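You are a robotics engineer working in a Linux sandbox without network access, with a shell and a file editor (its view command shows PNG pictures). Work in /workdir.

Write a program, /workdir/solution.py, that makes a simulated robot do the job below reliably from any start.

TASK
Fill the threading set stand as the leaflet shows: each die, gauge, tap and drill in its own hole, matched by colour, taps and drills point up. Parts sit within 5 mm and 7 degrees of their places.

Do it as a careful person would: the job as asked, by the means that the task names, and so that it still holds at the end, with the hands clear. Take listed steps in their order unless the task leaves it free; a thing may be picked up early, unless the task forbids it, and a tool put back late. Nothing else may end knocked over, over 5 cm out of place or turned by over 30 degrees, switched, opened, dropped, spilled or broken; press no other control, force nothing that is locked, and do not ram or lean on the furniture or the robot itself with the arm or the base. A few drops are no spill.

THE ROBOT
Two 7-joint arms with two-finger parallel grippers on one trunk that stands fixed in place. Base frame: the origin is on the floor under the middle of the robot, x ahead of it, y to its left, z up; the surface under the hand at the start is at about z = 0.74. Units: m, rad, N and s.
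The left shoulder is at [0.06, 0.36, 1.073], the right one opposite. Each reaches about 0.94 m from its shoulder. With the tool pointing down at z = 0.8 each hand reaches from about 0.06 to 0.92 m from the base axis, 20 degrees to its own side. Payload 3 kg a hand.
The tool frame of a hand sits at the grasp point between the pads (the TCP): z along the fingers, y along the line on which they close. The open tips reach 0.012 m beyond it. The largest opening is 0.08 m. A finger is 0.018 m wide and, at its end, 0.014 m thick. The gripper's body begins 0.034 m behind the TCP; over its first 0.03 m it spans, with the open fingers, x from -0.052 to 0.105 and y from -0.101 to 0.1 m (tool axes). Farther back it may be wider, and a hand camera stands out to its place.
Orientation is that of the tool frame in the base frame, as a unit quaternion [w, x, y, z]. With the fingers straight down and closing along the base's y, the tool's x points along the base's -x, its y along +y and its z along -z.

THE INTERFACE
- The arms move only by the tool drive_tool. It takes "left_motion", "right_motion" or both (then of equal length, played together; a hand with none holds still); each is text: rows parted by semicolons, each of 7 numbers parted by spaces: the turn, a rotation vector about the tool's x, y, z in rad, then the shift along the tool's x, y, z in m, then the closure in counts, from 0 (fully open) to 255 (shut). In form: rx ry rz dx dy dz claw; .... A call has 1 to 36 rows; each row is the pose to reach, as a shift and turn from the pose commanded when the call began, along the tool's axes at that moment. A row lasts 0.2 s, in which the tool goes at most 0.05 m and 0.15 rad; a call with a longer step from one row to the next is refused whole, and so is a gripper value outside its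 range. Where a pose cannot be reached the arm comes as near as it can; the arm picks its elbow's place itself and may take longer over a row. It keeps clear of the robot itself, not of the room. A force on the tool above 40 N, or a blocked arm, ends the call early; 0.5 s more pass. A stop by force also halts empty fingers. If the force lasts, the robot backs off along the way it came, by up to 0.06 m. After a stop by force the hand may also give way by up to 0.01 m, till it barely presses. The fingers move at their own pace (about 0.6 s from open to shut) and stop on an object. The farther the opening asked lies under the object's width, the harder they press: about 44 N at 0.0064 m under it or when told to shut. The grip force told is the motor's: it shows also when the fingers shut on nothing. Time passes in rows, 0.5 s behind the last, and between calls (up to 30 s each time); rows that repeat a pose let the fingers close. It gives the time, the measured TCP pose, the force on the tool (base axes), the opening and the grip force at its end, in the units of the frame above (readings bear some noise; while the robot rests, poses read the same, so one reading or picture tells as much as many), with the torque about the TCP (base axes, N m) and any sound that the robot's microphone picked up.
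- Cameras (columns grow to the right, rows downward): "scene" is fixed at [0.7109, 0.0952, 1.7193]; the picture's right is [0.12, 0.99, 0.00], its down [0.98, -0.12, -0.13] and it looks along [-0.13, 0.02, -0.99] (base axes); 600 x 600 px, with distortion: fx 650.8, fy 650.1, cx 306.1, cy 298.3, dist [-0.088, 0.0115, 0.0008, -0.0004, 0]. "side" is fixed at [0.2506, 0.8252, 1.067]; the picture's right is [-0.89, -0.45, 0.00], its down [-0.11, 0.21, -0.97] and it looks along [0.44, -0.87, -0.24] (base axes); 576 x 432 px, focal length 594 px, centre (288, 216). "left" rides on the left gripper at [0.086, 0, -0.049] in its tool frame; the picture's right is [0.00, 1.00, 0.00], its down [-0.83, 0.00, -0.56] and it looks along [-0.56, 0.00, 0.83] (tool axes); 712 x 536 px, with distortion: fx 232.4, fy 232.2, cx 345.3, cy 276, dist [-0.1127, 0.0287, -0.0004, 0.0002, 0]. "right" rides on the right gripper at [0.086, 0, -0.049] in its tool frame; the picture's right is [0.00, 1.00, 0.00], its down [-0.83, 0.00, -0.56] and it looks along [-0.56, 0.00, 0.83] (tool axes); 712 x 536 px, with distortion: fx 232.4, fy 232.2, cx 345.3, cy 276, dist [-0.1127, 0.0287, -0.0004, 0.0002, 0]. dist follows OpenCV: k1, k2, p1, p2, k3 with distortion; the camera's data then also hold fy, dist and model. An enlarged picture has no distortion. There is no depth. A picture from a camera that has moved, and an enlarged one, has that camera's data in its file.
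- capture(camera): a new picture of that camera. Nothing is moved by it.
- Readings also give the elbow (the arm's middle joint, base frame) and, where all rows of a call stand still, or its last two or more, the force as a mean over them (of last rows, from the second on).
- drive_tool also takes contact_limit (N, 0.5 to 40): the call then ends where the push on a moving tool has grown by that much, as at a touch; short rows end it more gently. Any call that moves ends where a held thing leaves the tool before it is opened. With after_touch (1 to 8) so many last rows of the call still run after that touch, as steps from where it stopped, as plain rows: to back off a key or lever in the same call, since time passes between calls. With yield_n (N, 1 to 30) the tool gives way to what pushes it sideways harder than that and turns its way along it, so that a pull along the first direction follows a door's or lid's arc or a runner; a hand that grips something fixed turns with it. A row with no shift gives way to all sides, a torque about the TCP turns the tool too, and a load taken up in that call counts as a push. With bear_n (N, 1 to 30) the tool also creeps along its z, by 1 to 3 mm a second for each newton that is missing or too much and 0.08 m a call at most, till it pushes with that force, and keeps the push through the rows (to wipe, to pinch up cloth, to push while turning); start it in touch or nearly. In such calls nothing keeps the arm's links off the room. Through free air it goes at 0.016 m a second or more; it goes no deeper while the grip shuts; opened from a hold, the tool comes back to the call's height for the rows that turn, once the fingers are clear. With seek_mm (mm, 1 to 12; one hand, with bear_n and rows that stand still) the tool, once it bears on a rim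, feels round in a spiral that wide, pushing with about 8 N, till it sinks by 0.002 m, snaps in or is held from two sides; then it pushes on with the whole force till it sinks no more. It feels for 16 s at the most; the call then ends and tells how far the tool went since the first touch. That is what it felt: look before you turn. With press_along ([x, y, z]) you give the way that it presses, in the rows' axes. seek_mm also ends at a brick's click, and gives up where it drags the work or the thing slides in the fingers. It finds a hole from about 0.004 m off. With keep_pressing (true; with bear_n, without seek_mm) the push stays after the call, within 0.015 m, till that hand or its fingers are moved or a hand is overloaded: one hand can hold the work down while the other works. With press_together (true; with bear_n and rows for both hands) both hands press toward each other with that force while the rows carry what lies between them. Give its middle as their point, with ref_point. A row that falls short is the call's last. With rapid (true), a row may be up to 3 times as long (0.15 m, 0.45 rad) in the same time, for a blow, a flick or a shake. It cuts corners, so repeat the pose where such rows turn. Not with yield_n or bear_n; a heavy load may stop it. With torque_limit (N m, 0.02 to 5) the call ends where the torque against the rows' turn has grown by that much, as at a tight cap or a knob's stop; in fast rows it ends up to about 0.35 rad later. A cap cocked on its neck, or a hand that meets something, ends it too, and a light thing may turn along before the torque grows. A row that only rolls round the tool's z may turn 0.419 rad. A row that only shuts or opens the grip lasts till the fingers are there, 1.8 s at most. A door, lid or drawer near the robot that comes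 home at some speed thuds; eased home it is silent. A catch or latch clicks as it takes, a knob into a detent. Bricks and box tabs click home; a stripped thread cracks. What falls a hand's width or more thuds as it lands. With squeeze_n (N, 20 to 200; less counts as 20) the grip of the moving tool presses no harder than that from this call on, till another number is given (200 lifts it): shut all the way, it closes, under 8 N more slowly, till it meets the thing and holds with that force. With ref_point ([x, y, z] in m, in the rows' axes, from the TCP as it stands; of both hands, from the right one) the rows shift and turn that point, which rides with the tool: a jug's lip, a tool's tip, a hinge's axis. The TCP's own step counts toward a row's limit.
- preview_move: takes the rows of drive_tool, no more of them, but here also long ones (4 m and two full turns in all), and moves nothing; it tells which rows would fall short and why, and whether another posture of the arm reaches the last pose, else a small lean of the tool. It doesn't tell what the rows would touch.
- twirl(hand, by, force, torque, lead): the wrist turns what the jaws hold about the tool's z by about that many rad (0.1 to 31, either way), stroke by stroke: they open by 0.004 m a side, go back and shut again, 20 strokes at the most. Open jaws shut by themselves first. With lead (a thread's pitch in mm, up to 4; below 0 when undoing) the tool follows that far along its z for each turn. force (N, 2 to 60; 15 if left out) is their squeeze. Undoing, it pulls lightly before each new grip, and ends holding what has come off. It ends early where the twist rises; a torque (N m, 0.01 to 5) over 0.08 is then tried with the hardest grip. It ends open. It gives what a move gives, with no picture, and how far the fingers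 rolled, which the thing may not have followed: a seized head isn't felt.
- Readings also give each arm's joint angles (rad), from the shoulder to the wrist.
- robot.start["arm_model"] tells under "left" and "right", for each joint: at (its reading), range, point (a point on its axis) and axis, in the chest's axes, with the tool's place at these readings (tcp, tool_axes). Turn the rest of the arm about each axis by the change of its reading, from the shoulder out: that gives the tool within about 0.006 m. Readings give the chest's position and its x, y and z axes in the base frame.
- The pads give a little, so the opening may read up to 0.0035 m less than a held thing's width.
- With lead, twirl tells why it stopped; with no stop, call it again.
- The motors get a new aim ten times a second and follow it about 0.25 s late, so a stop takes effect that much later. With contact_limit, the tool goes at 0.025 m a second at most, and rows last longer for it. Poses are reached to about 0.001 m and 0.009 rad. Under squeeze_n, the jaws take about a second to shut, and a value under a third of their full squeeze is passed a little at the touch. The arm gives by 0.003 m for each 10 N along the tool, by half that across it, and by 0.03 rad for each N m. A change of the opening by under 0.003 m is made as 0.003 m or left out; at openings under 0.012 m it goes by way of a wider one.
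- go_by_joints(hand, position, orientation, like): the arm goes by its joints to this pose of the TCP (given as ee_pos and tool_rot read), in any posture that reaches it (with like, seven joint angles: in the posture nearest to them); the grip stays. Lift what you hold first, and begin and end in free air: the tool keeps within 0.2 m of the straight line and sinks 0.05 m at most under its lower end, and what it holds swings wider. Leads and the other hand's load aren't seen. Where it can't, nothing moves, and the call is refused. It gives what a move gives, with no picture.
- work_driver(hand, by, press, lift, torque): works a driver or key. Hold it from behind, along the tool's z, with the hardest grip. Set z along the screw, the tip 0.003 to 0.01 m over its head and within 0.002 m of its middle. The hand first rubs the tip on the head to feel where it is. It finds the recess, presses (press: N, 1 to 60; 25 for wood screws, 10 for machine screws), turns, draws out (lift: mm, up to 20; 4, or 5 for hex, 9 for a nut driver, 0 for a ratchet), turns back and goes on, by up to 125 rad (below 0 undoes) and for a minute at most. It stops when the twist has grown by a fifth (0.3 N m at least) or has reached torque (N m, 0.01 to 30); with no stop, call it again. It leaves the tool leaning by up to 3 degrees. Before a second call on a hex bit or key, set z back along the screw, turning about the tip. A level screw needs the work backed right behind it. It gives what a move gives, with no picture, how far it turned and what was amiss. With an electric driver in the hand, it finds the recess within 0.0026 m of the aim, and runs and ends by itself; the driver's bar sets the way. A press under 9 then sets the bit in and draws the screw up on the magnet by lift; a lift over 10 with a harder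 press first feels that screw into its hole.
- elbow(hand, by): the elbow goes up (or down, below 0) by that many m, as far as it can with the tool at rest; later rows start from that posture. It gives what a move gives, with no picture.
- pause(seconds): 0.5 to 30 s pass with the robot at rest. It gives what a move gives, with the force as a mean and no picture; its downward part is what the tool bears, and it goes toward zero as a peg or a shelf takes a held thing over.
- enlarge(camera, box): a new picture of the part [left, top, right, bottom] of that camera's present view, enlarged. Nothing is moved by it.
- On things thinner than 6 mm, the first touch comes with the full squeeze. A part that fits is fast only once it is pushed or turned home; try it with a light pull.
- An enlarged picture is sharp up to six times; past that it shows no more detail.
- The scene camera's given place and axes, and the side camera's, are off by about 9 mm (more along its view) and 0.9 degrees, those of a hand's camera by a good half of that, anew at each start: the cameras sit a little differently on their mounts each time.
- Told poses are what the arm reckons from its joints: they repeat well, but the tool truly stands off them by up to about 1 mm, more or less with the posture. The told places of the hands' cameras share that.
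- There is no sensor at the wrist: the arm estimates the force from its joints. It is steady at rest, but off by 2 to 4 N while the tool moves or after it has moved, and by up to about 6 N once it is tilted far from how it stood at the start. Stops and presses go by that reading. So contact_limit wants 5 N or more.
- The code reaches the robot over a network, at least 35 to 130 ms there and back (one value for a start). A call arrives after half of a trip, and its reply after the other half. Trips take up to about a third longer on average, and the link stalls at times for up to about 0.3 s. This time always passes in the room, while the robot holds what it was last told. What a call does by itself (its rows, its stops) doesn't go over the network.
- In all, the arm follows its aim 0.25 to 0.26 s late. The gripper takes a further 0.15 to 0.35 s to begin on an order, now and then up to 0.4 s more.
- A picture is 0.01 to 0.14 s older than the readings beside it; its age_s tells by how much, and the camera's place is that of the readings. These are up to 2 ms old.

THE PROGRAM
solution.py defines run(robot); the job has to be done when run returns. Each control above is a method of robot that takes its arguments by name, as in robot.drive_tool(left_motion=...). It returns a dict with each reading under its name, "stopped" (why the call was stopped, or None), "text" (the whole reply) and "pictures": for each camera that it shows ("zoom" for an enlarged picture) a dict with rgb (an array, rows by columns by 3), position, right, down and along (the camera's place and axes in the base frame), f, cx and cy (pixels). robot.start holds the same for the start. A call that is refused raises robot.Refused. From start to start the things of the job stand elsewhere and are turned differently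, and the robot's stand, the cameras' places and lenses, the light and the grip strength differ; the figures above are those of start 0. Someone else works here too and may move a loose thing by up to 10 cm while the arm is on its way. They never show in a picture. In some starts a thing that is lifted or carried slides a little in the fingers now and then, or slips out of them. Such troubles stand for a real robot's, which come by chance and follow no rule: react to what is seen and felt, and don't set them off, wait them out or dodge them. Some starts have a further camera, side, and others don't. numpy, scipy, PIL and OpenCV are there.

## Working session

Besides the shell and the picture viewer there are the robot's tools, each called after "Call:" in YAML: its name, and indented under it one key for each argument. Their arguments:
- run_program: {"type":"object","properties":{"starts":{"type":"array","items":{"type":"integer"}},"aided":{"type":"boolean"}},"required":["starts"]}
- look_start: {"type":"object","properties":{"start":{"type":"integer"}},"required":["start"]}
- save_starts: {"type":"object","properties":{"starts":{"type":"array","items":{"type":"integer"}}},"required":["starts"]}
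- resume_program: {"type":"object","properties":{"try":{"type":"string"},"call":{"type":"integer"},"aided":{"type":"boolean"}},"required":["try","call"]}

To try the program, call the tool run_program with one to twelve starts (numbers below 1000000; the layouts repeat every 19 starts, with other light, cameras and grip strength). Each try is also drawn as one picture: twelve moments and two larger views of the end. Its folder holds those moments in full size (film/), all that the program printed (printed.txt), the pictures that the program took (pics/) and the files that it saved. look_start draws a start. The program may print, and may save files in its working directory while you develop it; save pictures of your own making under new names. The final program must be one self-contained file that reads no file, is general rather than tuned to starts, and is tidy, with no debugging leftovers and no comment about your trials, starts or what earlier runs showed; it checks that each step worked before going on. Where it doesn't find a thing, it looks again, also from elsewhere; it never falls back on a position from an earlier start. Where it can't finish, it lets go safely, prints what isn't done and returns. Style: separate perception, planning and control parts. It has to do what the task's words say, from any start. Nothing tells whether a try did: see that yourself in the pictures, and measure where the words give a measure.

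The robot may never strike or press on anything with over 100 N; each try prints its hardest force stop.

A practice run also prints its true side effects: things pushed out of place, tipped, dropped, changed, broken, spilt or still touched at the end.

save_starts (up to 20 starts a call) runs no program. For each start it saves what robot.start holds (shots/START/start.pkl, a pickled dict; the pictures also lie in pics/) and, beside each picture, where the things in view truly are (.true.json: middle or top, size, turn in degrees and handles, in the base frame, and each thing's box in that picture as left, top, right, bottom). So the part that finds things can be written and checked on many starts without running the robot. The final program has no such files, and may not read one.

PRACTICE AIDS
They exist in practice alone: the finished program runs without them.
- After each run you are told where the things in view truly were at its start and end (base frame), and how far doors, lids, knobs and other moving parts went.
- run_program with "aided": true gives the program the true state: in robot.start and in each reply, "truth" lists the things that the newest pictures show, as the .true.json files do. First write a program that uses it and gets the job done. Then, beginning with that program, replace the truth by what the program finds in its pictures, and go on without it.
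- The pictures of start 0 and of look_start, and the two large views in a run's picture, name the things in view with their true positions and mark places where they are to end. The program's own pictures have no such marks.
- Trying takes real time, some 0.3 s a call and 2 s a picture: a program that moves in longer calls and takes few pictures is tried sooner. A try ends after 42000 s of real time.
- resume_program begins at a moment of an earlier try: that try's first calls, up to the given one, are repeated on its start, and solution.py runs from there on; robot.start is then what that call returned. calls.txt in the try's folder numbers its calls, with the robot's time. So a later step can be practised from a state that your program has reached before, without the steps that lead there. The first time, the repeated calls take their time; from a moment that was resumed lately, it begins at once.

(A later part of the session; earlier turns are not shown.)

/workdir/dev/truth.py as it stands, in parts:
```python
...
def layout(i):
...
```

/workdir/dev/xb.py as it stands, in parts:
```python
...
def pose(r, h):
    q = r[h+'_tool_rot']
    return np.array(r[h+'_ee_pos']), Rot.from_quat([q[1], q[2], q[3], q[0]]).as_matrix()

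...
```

```bash
cd /workdir; ls; cat dev/xb.py; cat dev/truth.py; cat dev/mont.py; ls runs; ls runs/008_start0 | head -80
```

```text
dev
pics
runs
shots
solution.py
start0
v
import numpy as np, pickle, time, os, sys
from scipy.spatial.transform import Rotation as Rot
import cv2

def pose(r, h):
    q = r[h+'_tool_rot']
    return np.array(r[h+'_ee_pos']), Rot.from_quat([q[1], q[2], q[3], q[0]]).as_matrix()

def down(yaw=0, tilt=0, roll=0):
    R = np.diag([-1., 1, -1])
    return Rot.from_euler('z', yaw).as_matrix() @ R @ Rot.from_euler('y', tilt).as_matrix() @ Rot.from_euler('x', roll).as_matrix()

def proj(pic, P):
    d = np.asarray(P, float) - pic['position']
    x = d @ pic['right'] / (d @ pic['along']); y = d @ pic['down'] / (d @ pic['along'])
    if 'dist' in pic:
        k1, k2, p1, p2, k3 = pic['dist']; r2 = x*x+y*y; s = 1+k1*r2+k2*r2*r2
        x, y = x*s+2*p1*x*y+p2*(r2+2*x*x), y*s+p1*(r2+2*y*y)+2*p2*x*y
    return np.stack([pic['cx']+pic['f']*x, pic['cy']+pic.get('fy', pic['f'])*y], -1)

class B:
    def __init__(s, robot):
        s.robot = robot; s.r = robot.start; s.claw = {'left': 0, 'right': 0}; s.n = 0
    def move(s, h, p, R, hold=0, step=0.04, **kw):
        p0, R0 = pose(s.r, h)
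        d = R0.T @ (np.array(p) - p0); w = Rot.from_matrix(R0.T @ R).as_rotvec()
        n = int(max(1, np.ceil(np.linalg.norm(d)/step), np.ceil(np.linalg.norm(w)/0.12)))
        ks = list(range(1, n+1))+[n]*hold
        rows = ';'.join(' '.join('%.5f' % v for v in list(w*k/n)+list(d*k/n))+' %d' % s.claw[h] for k in ks)
        t = time.time()
        s.r = s.robot.drive_tool(**{h+'_motion': rows}, **kw)
        p1, R1 = pose(s.r, h)
        print('move', h, n, np.round(p1, 4), np.round((p1-p)*1000, 2), np.round(Rot.from_matrix(R.T@R1).as_rotvec(), 4), s.r['stopped'], s.r[h+'_wrist_force'], s.r[h+'_opening'], round(time.time()-t, 2), s.r['time_s'])
    def grip(s, h, claw, n=1, **kw):
        s.claw[h] = claw
        s.r = s.robot.drive_tool(**{h+'_motion': ';'.join(['0 0 0 0 0 0 %d' % claw]*n)}, **kw)
        print('grip', h, claw, s.r[h+'_opening'], s.r[h+'_gripper_force'], s.r[h+'_wrist_force'], s.r[h+'_ee_pos'], s.r['stopped'], s.r['time_s'])
    def snap(s, cam, box=None, name=''):
        t = time.time()
        r = s.robot.capture(camera=cam) if box is None else s.robot.enlarge(camera=cam, box=[int(v) for v in box])
        pic = list(r['pictures'].values())[0]
        pic['cam'] = cam; pic['box'] = box; pic['state'] = {k: v for k, v in s.r.items() if k not in ('pictures', 'text')}; pic['truth'] = r.get('truth')
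        print('snap', s.n, name, cam, pic['f'])
        pickle.dump(pic, open('snap%02d.pkl' % s.n, 'wb'))
        cv2.imwrite('snap%02d.png' % s.n, pic['rgb'][:, :, ::-1]); s.n += 1
        return pic
    def zoom(s, cam, P, half, full=None):
        full = full or list(s.robot.capture(camera=cam)['pictures'].values())[0]
        u, v = proj(full, P); H, W = full['rgb'].shape[:2]
        return s.snap(cam, [max(0, u-half), max(0, v-half*H/W), min(W, u+half), min(H, v+half*H/W)])
import json, glob, numpy as np
COL=['yellow','blue','red','green']
def parse(things):
    out={}
    for t in things:
        n=t['name']
        if 'stand' in n: out['stand']=t; continue
        if 'gauge' in n:
            L=max(t['size']); out[('gauge',COL[int(np.argmin(abs(np.array([.066,.07,.074,.078])-L)))])]=t; continue
        c=n.split('-')[0]
        if c not in COL: continue
        k='die' if 'die' in n else 'tap' if 'tap' in n else 'drill'
        out[(k,c)]=t
    return out
def layout(i):
    th=[]
    for f in sorted(glob.glob(f'/workdir/shots/{i}/pics/*.true.json')): th+=json.load(open(f))['things']
    o=parse(th)
    if ('drill','green') not in o:
        a,b,c=[np.array(o[k]['centre']) for k in (('drill','yellow'),('tap','blue'),('tap','red'))]
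        p=a+b-c; p[2]=0.824
        o[('drill','green')]=dict(centre=list(p),foot_top_z=[0.744,0.904],tilt=0,yaw=o[('drill','yellow')]['yaw'],size=[.014,.014,.16])
    return o
def hole(st,k,c):
    a=np.radians(st['yaw']); x=-0.087+0.058*COL.index(c); y=dict(die=-0.052,gauge=-0.002,tap=0.036,drill=0.073)[k]
    return np.array(st['centre'][:2])+[x*np.cos(a)-y*np.sin(a),x*np.sin(a)+y*np.cos(a)]
import sys, cv2, numpy as np
def mont(files, out, cols=3, size=None, labels=None):
    ims=[cv2.imread(f) if isinstance(f,str) else f for f in files]
    H=max(i.shape[0] for i in ims); W=max(i.shape[1] for i in ims)
    if size: 
        k=size/W; ims=[cv2.resize(i,None,fx=k,fy=k,interpolation=cv2.INTER_AREA) for i in ims]
        H=max(i.shape[0] for i in ims); W=max(i.shape[1] for i in ims)
    rows=(len(ims)+cols-1)//cols
    o=np.zeros((rows*H,cols*W,3),np.uint8)
    for k,i in enumerate(ims):
        y,x=k//cols*H,k%cols*W
        o[y:y+i.shape[0],x:x+i.shape[1]]=i
        lab = labels[k] if labels else (files[k].split('/')[-1][:-4] if isinstance(files[k],str) else str(k))
        cv2.putText(o,lab,(x+4,y+16),0,0.5,(255,0,255),1)
    cv2.imwrite(out,o)
if __name__=='__main__':
    mont(sys.argv[4:],sys.argv[1],int(sys.argv[2]),int(sys.argv[3]) or None)
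002_start3
004_start0
005_start0
006_start0
007_start0
008_start0
008_start11
008_start18
008_start27
008_start29
008_start3
008_start36
008_start4
calls.txt
film
film.png
pics
printed.txt
snap00.pkl
snap00.png
snap01.pkl
snap01.png
snap02.pkl
snap02.png
snap03.pkl
snap03.png
snap04.pkl
snap04.png
snap05.pkl
snap05.png
snap06.pkl
snap06.png
snap07.pkl
snap07.png
snap08.pkl
snap08.png
snap09.pkl
snap09.png
snap10.pkl
snap10.png
snap11.pkl
snap11.png
snap12.pkl
snap12.png
snap13.pkl
snap13.png
snap14.pkl
snap14.png
snap15.pkl
snap15.png
snap16.pkl
snap16.png
snap17.pkl
snap17.png
snap18.pkl
snap18.png
snap19.pkl
snap19.png
snap20.pkl
snap20.png
snap21.pkl
snap21.png
snap22.pkl
snap22.png
snap23.pkl
snap23.png
snap24.pkl
snap24.png
snap25.pkl
snap25.png
snap26.pkl
snap26.png
snap27.pkl
snap27.png
solution.py
```

View /workdir/start0/pics/000_scene.png

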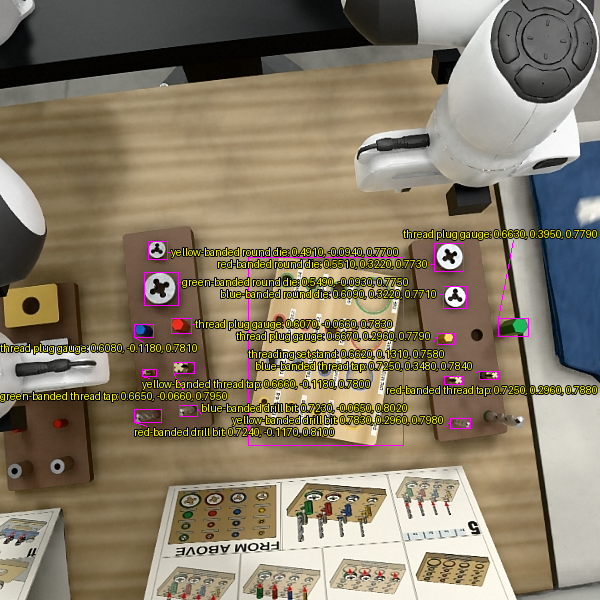

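```bash
cd /workdir; python3 dev/mont.py v/s0a.png 2 800 runs/008_start0/snap0[0-3].png; python3 dev/mont.py v/s0b.png 3 640 runs/008_start0/snap0[4-9].png runs/008_start0/snap1[0-5].png; python3 dev/mont.py v/s0c.png 3 640 runs/008_start0/snap1[6-9].png runs/008_start0/snap2[0-7].png; cat solution.py
```

```text
import sys; sys.path.insert(0, '/workdir/dev')
from xb import *
import truth
def box_of(full, P):
    uv = proj(full, P); H, W = full['rgb'].shape[:2]
    lo = np.maximum(uv.min(0), 0); hi = np.minimum(uv.max(0), [W, H])
    return [lo[0], lo[1], hi[0], hi[1]]
def run(robot):
    b = B(robot)
    st = truth.parse(robot.start['truth'])['stand']
    C = np.array(st['centre']); C[2] = 0.776
    b.move('left', [0.35, 0.55, 1.08], down(), 1)
    b.move('right', [0.35, -0.55, 1.08], down(), 1)
    full = b.snap('scene')
    sq = np.array([[-1, -1, 0], [1, -1, 0], [1, 1, 0], [-1, 1, 0.]])
    for dy in (0, 0.22, -0.22):
        b.snap('scene', box_of(full, C+[0, dy, 0]+sq*0.15))
    for h, s in (('left', 1), ('right', -1)):
        for yaw, tilt, dx, dy, z in ((-1.2, 0, -0.05, 0.22, 1.0), (-0.3, -0.3, -0.15, 0.14, 0.98), (0, 0.5, 0.0, 0.10, 1.0), (1.0, 0, -0.1, -0.03, 1.0)):
            p = np.r_[C[:2]+[dx, s*dy], z]
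            S = np.array([0.06, s*0.36]); d = np.linalg.norm(p[:2]-S); lim = 0.78-0.2*max(tilt, 0)
            if d > lim: p[:2] = S+(p[:2]-S)*lim/d
            b.move(h, p, down(s*yaw, tilt), 1)
            full = b.snap(h)
            b.snap(h, box_of(full, C+sq*0.11))
            b.snap(h, box_of(full, C+[0, s*0.22, 0]+sq*[0.15, 0.1, 0]))
        b.move(h, [0.35, s*0.55, 1.08], down(), 1)
```

View /workdir/v/s0a.png

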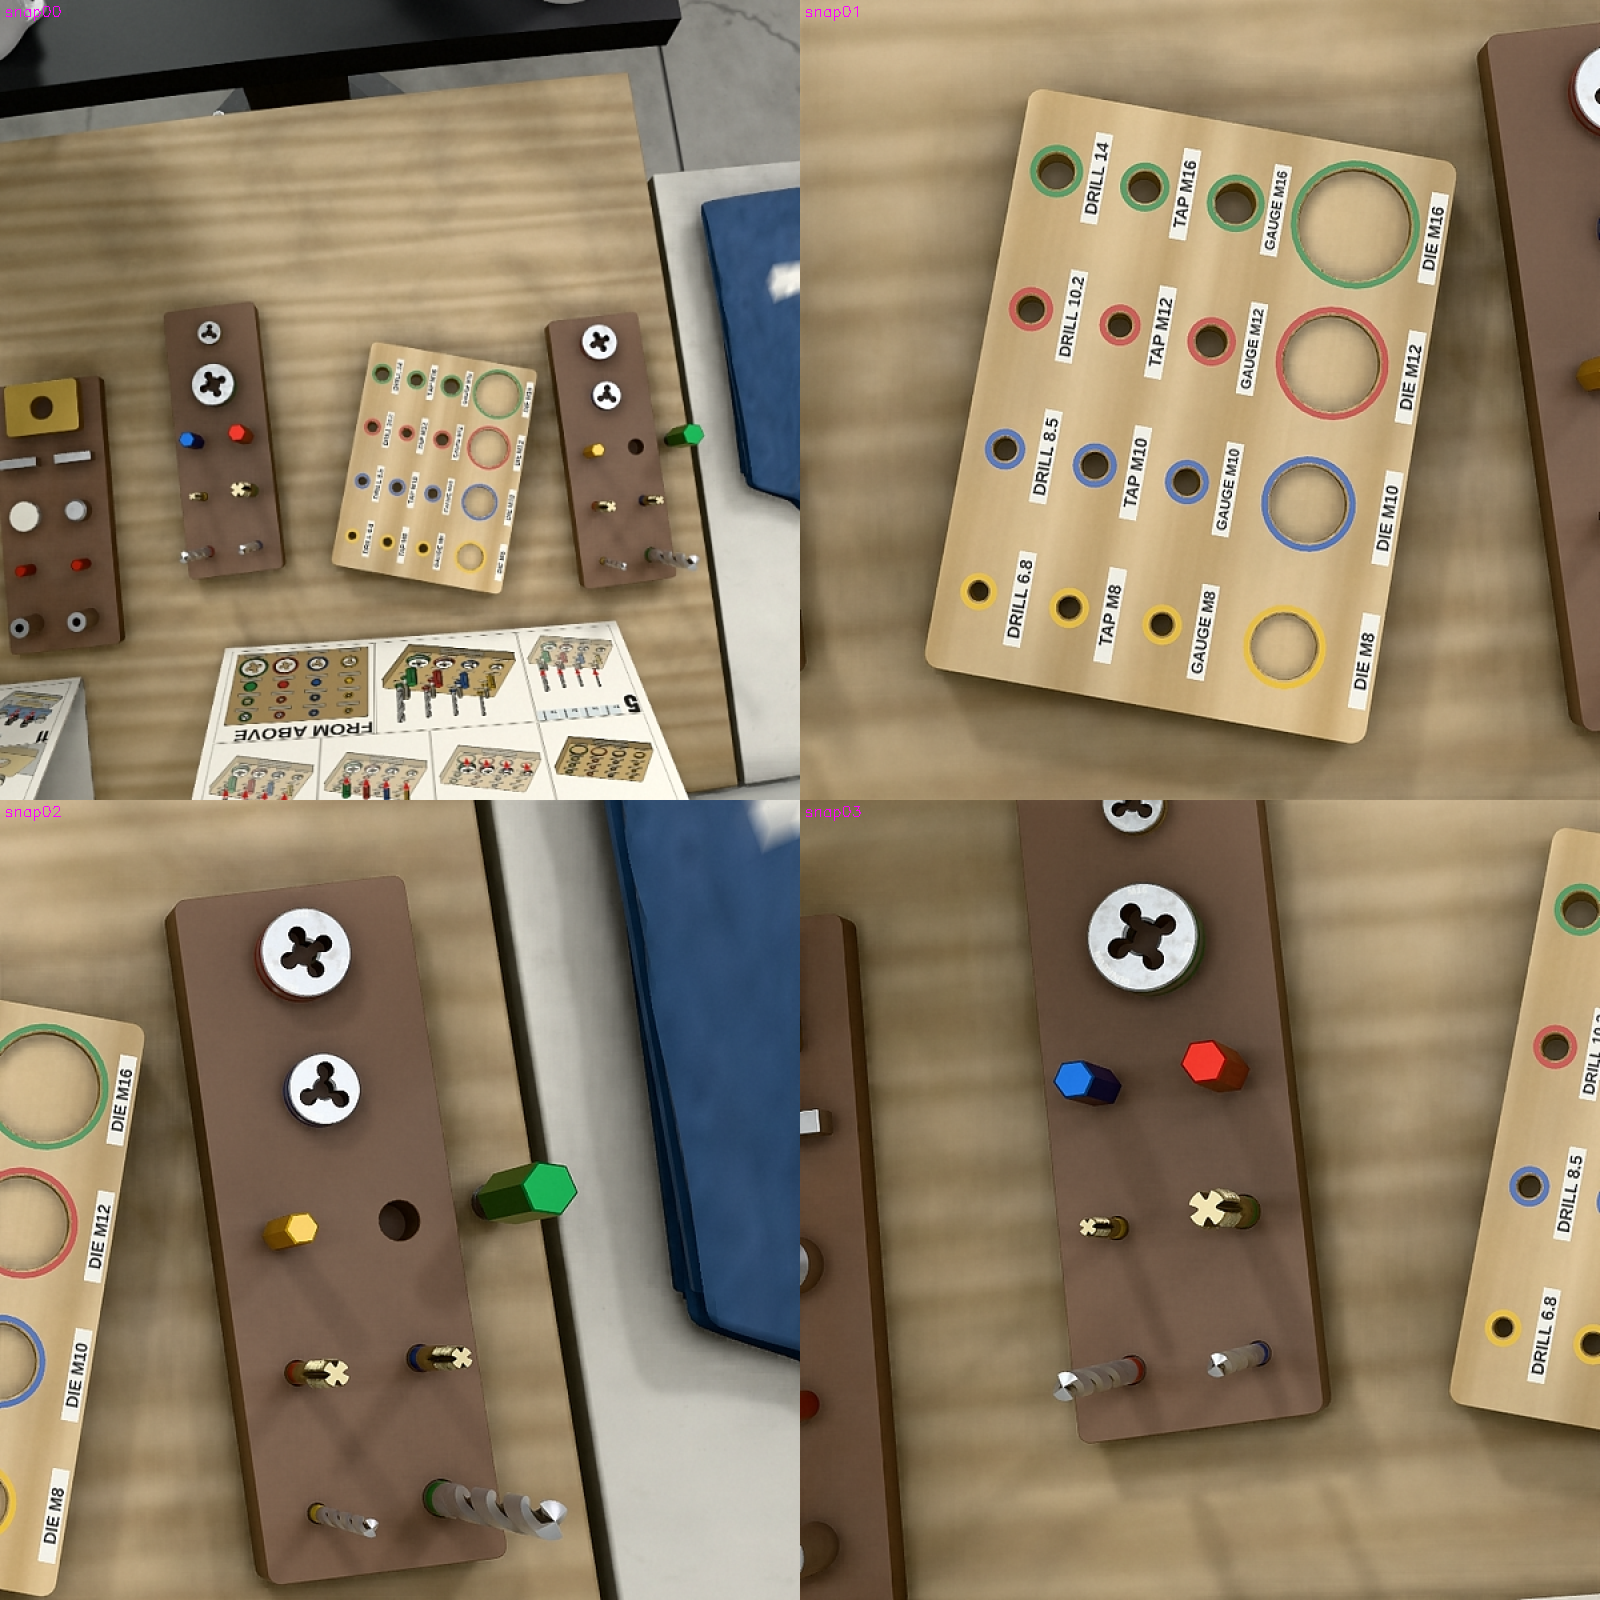

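View /workdir/v/s0b.png

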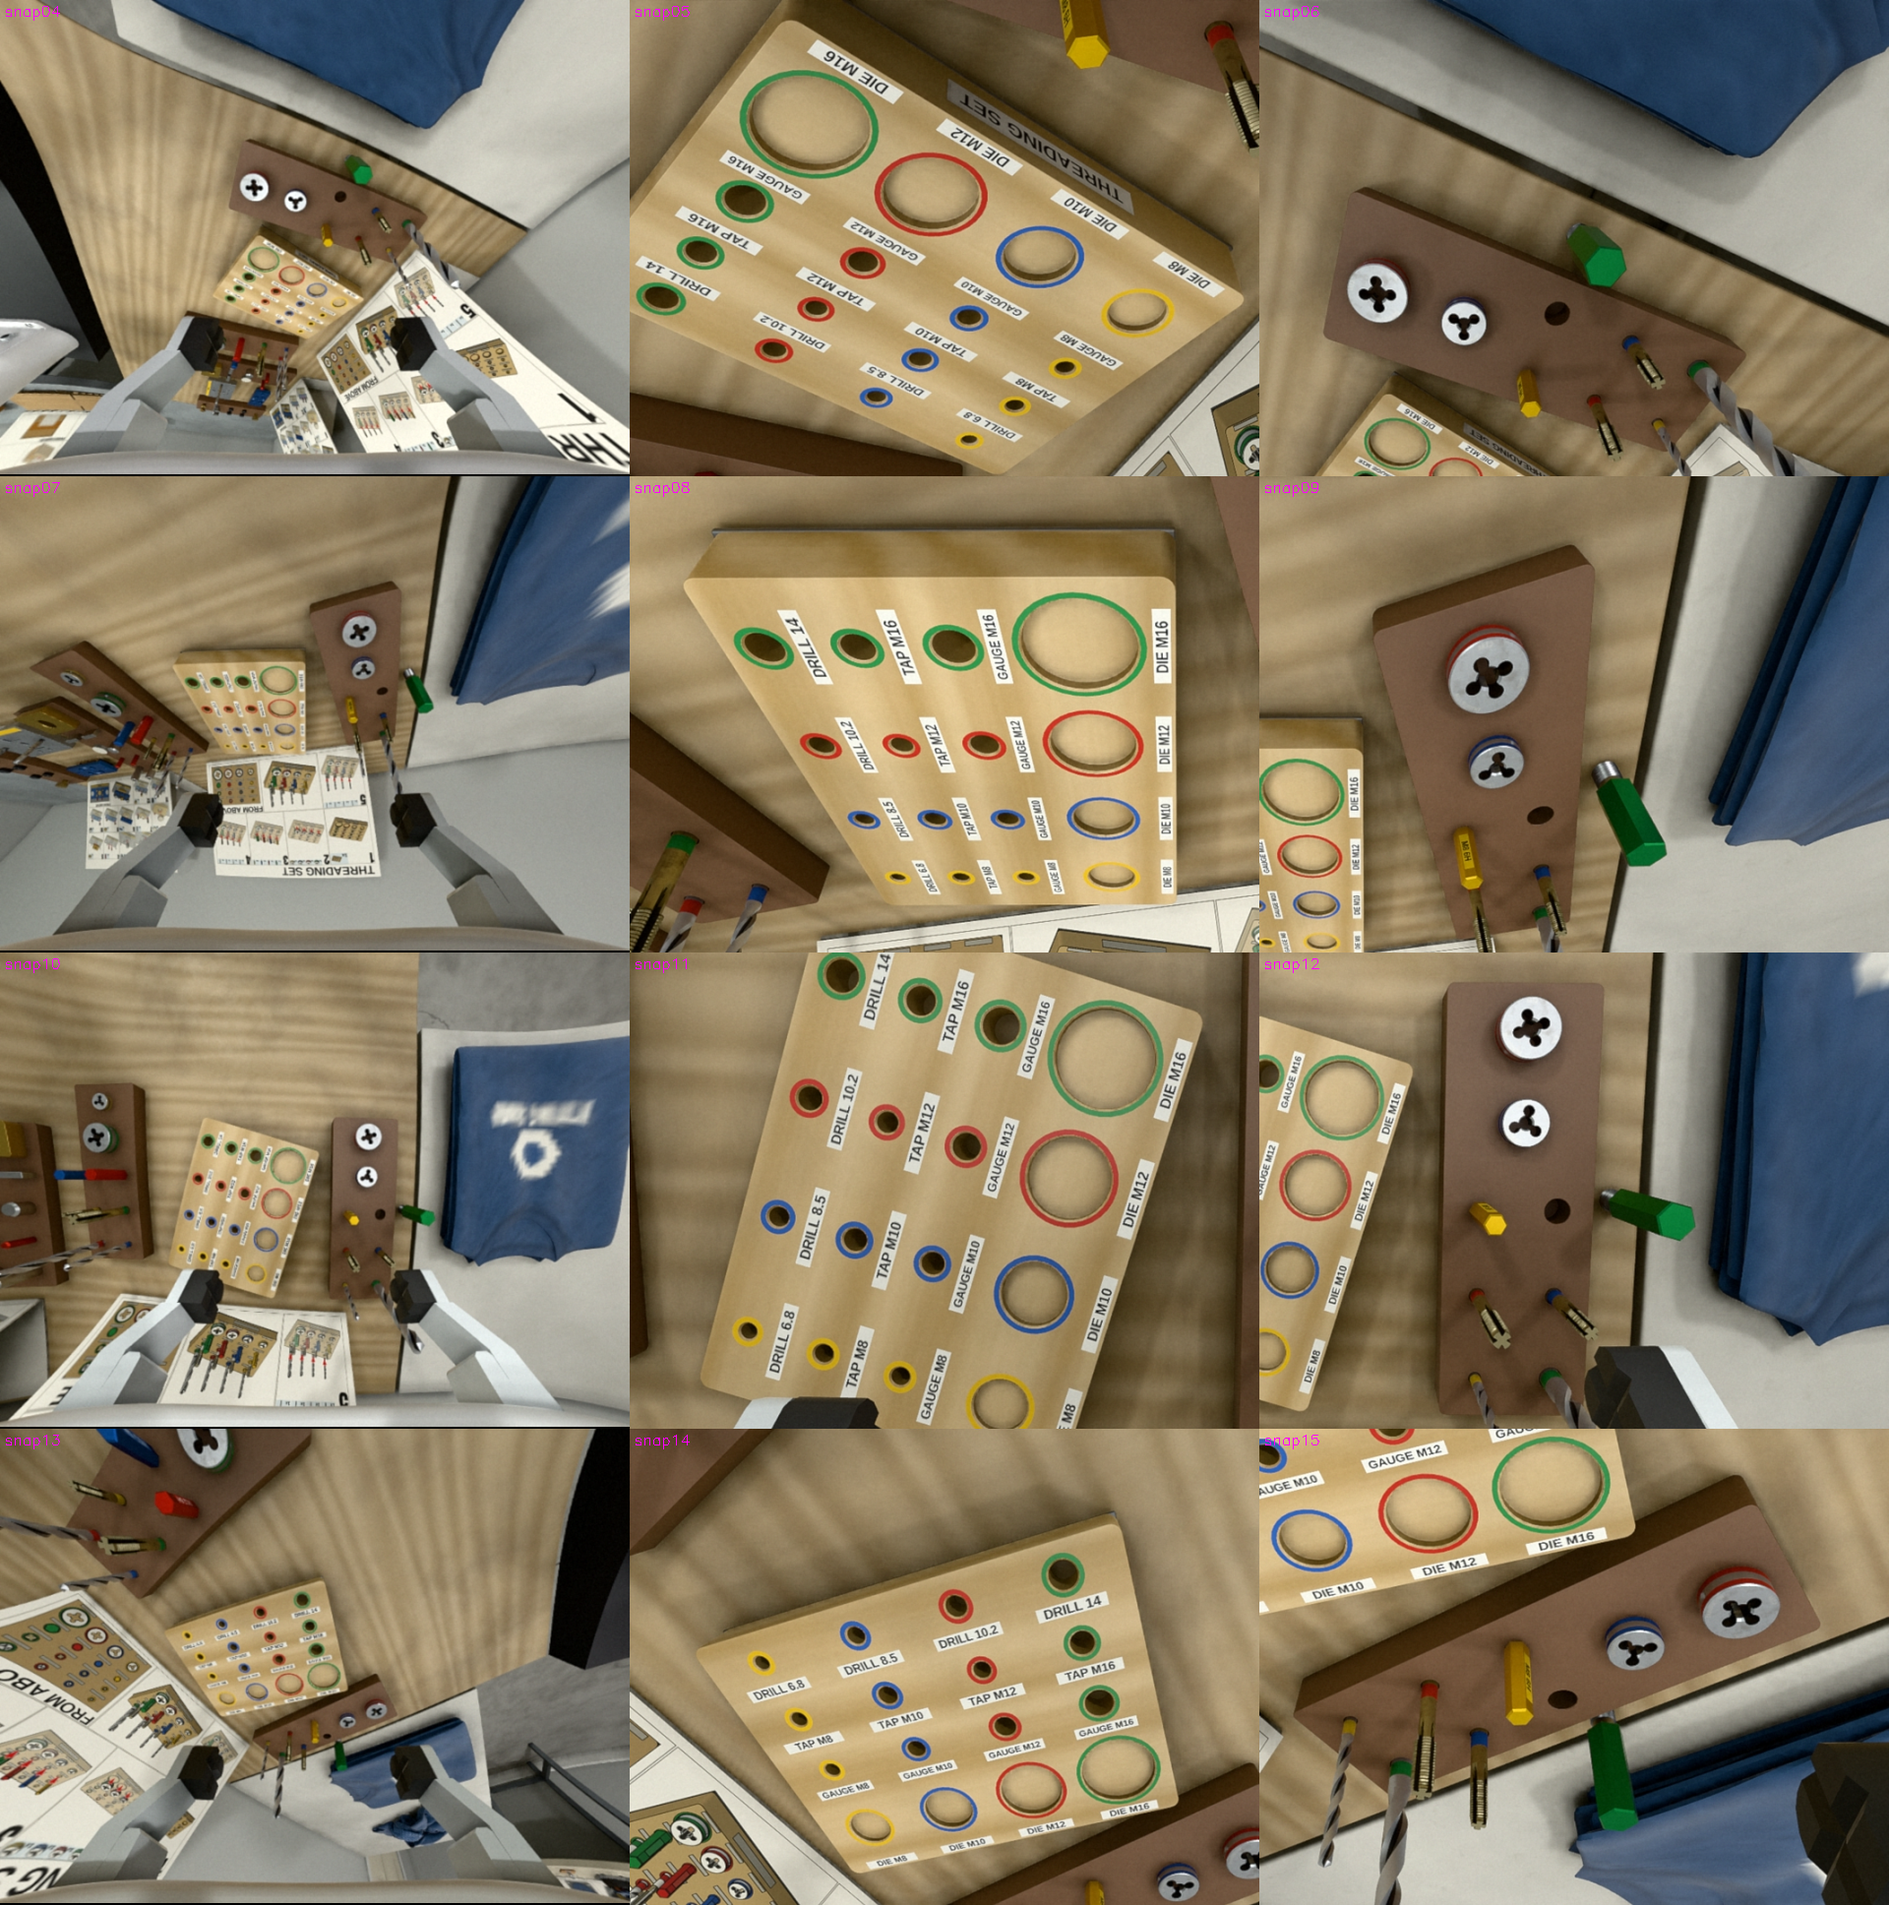

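```bash
cd /workdir; python3 dev/mont.py v/h.png 4 480 runs/006_start0/snap2[2-9].png runs/006_start0/snap3[2-9].png; grep snap runs/006_start0/printed.txt | head -42 | tr '\n' ';'
```

```text
snap 0  left 232.4;snap 1  left 1322.5;snap 2  left 1342.1;snap 3  left 1351.8;snap 4  left 1333.9;snap 5  left 232.4;snap 6  left 1330.8;snap 7  left 1356.1;snap 8  left 1353.9;snap 9  left 1310.3;snap 10  left 232.4;snap 11  left 1334.9;snap 12  left 1360.4;snap 13  left 1340.1;snap 14  left 1252.6;snap 15  left 232.4;snap 16  left 1332.4;snap 17  left 1359.0;snap 18  left 1338.0;snap 19  left 1251.6;snap 20  left 232.4;snap 21  left 508.5;snap 22  left 232.4;snap 23  left 232.4;snap 24  left 232.4;snap 25  left 1346.2;snap 26  left 653.6;snap 27  right 232.4;snap 28  right 706.4;snap 29  right 1357.5;snap 30  left 232.4;snap 31  left 512.4;snap 32  left 232.4;snap 33  left 232.4;snap 34  left 232.4;snap 35  left 1352.9;snap 36  left 636.1;snap 37  right 232.4;snap 38  right 693.7;snap 39  right 1326.8;
```

View /workdir/v/h.png

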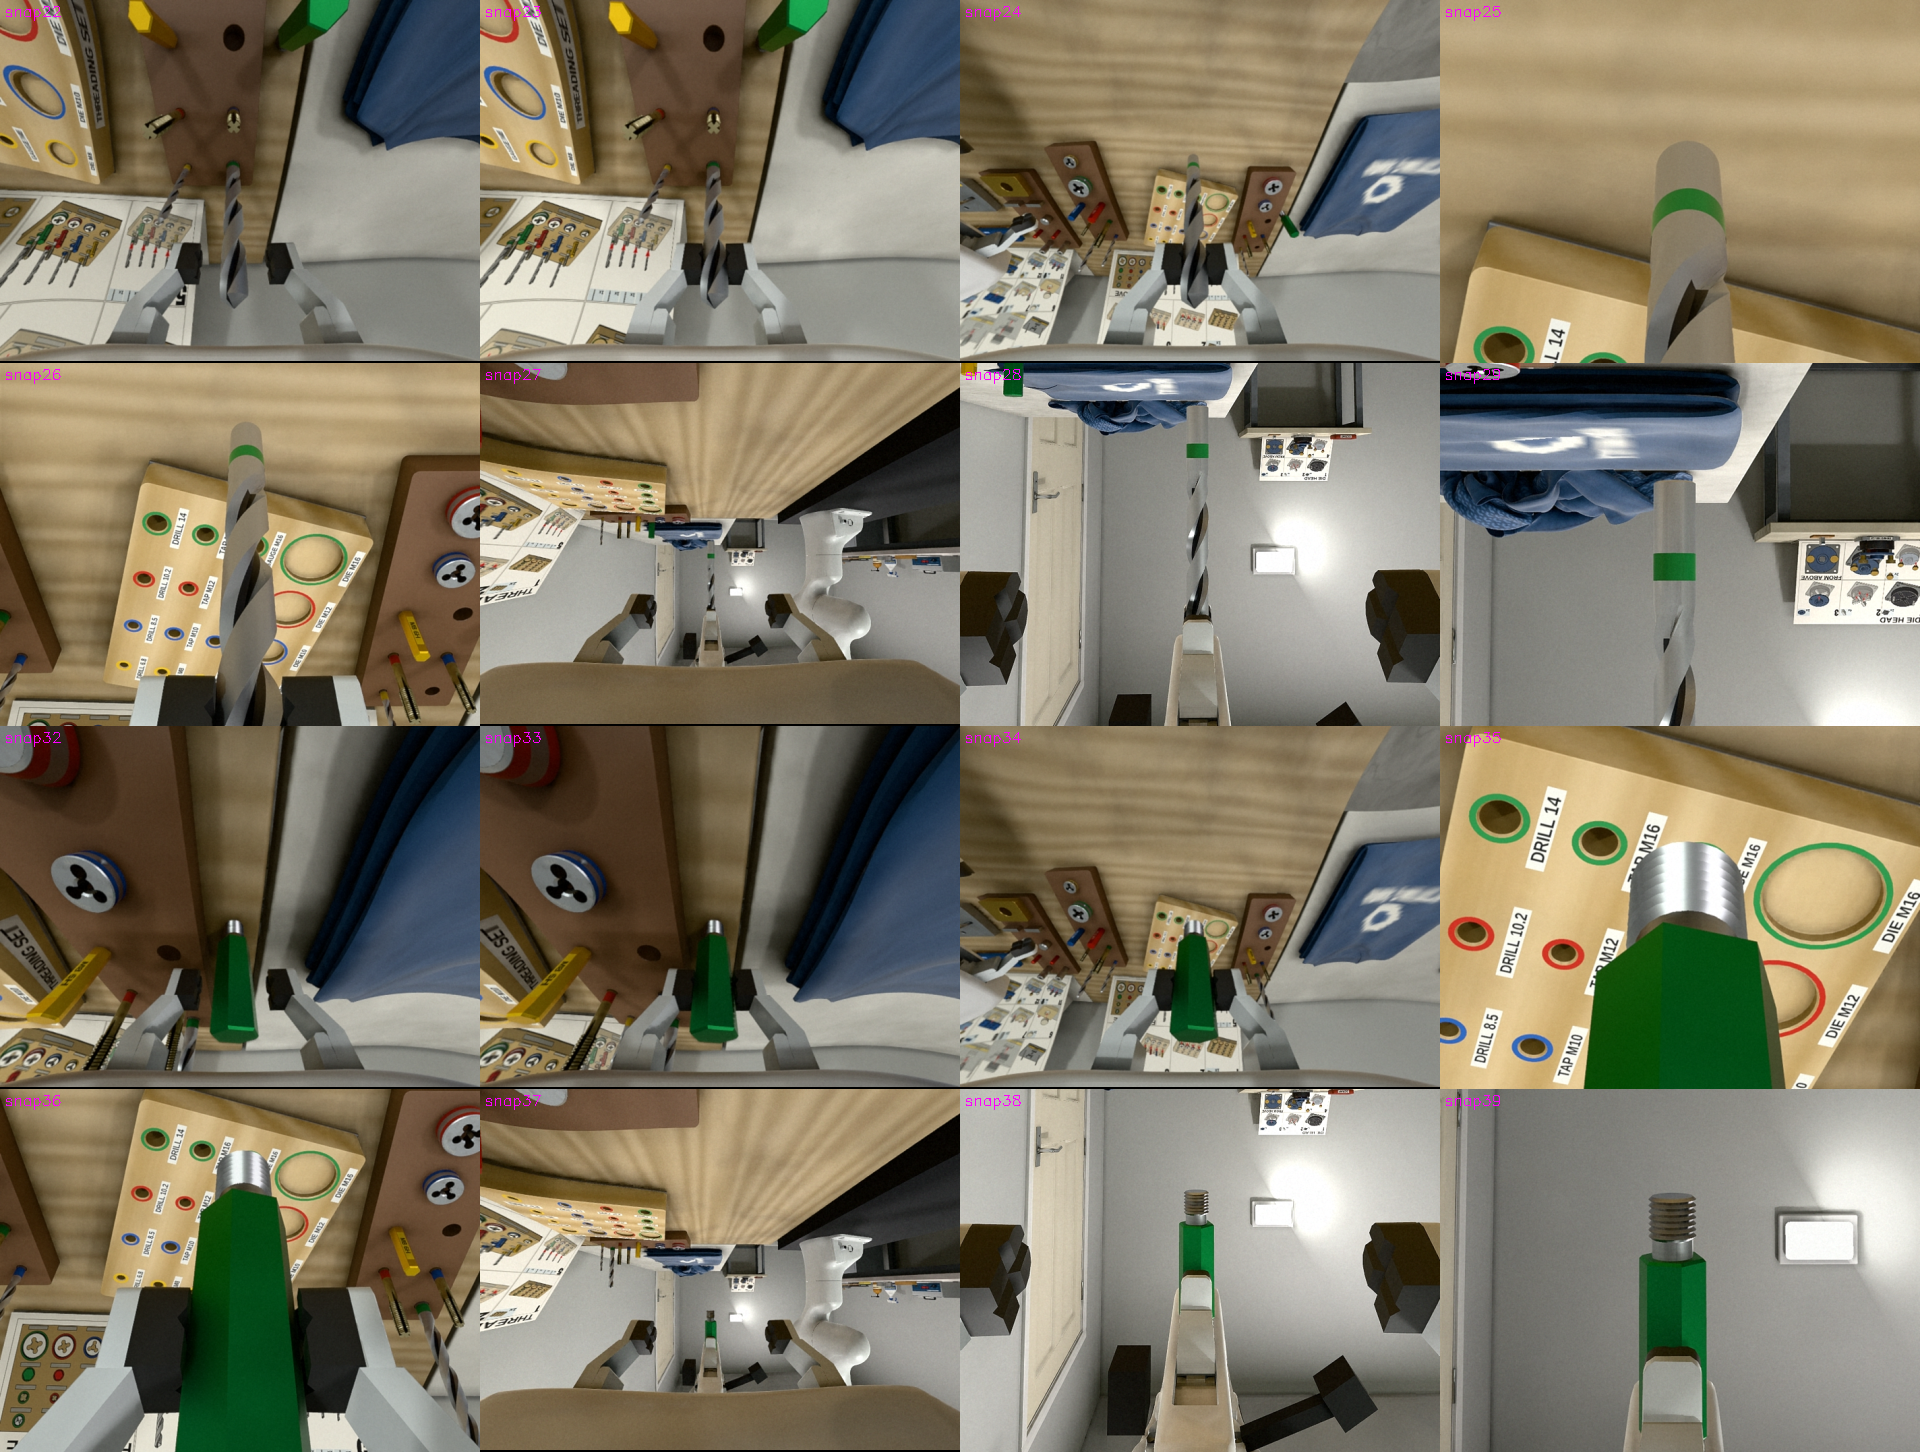

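```bash
mkdir -p /workdir/src; cd /workdir; cat > dev/t0.py <<'EOF'
import pickle, numpy as np, sys, glob, json
sys.path.insert(0,'dev')
from xb import *
import truth
np.set_printoptions(precision=4, suppress=True, linewidth=160)
for s in (0,3,4,11):
    st=pickle.load(open(f'shots/{s}/start.pkl','rb'))
    for h in ('left','right'):
        p,R=pose(st,h); pic=st['pictures'][h]
        Rc=np.c_[pic['right'],pic['down'],pic['along']]
        print(s,h,R.T@(pic['position']-p),Rot.from_matrix(R.T@Rc).as_euler('zyx'), pic['f'],pic['cx'],pic['cy'],pic['dist'])
print(list(st.keys())); print(list(st['pictures']['left'].keys()))
print(set(tuple(truth.layout(i)['stand']['foot_top_z']) for i in range(38)))
print(truth.layout(3)['stand'])
names=set()
for i in range(38):
    for f in glob.glob(f'shots/{i}/pics/*.true.json'):
        names|={t['name'] for t in json.load(open(f))['things']}
print(names)
EOF
python3 dev/t0.py; tail -5 runs/008_start0/printed.txt
```

```text
0 left [ 0.0851 -0.0006 -0.0492] [ 1.571  -0.5988  0.0007] 232.4 345.3 276.0 [-0.1127  0.0287 -0.0004  0.0002  0.    ]
0 right [ 0.0857  0.0001 -0.0508] [ 1.5719 -0.5987  0.0015] 232.4 345.3 276.0 [-0.1127  0.0287 -0.0004  0.0002  0.    ]
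3 left [ 0.0849 -0.0008 -0.0493] [ 1.5715 -0.5964 -0.0012] 232.4 345.3 276.0 [-0.1127  0.0287 -0.0004  0.0002  0.    ]
3 right [ 0.0858  0.0004 -0.0508] [ 1.5719 -0.596  -0.0013] 232.4 345.3 276.0 [-0.1127  0.0287 -0.0004  0.0002  0.    ]
4 left [ 0.0851 -0.0006 -0.0493] [ 1.5718 -0.5969  0.001 ] 232.4 345.3 276.0 [-0.1127  0.0287 -0.0004  0.0002  0.    ]
4 right [ 0.0856  0.     -0.0505] [ 1.5698 -0.5973  0.0001] 232.4 345.3 276.0 [-0.1127  0.0287 -0.0004  0.0002  0.    ]
11 left [ 0.0852 -0.0006 -0.0492] [ 1.571  -0.5976  0.0015] 232.4 345.3 276.0 [-0.1127  0.0287 -0.0004  0.0002  0.    ]
11 right [ 0.0857  0.0001 -0.0509] [ 1.5705 -0.5965  0.0004] 232.4 345.3 276.0 [-0.1127  0.0287 -0.0004  0.0002  0.    ]
['stopped', 'text', 'time_s', 'left_ee_pos', 'left_tool_rot', 'left_wrist_force', 'left_wrist_torque', 'left_opening', 'left_gripper_force', 'left_joint angles', 'left_elbow', 'right_ee_pos', 'right_tool_rot', 'right_wrist_force', 'right_wrist_torque', 'right_opening', 'right_gripper_force', 'right_joint angles', 'right_elbow', 'chest position', 'chest axes', 'pictures', 'arm_model']
['position', 'right', 'down', 'along', 'f', 'cx', 'cy', 'fy', 'dist', 'model', 'age_s', 'rgb']
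{(0.74, 0.776)}
{'name': 'threading set stand', 'centre': [0.779, 0.131, 0.758], 'size': [0.24, 0.18, 0.036], 'yaw': 87.0, 'tilt': 0, 'foot_top_z': [0.74, 0.776], 'box': [284, 226, 412, 301]}
{'yellow-banded round die', 'yellow-banded thread tap', 'thread plug gauge', 'blue-banded round die', 'red-banded drill bit', 'yellow-banded drill bit', 'blue-banded thread tap', 'red-banded thread tap', 'threading set stand', 'blue-banded drill bit', 'red-banded round die', 'green-banded round die', 'green-banded thread tap'}
move right 10 [0.5623 0.1618 1.0008] [0.3 0.8 0.8] [-0.0026  0.0037 -0.0011] None [0.8, 0.1, -0.6] 0.08 1.23 32.9
snap 25  right 232.4
snap 26  right 588.2
snap 27  right 822.2
move right 19 [ 0.348  -0.5496  1.0795] [-2.   0.4 -0.5] [ 0.    -0.004  0.002] None [0.8, -0.9, -0.9] 0.08 2.17 37.8
```

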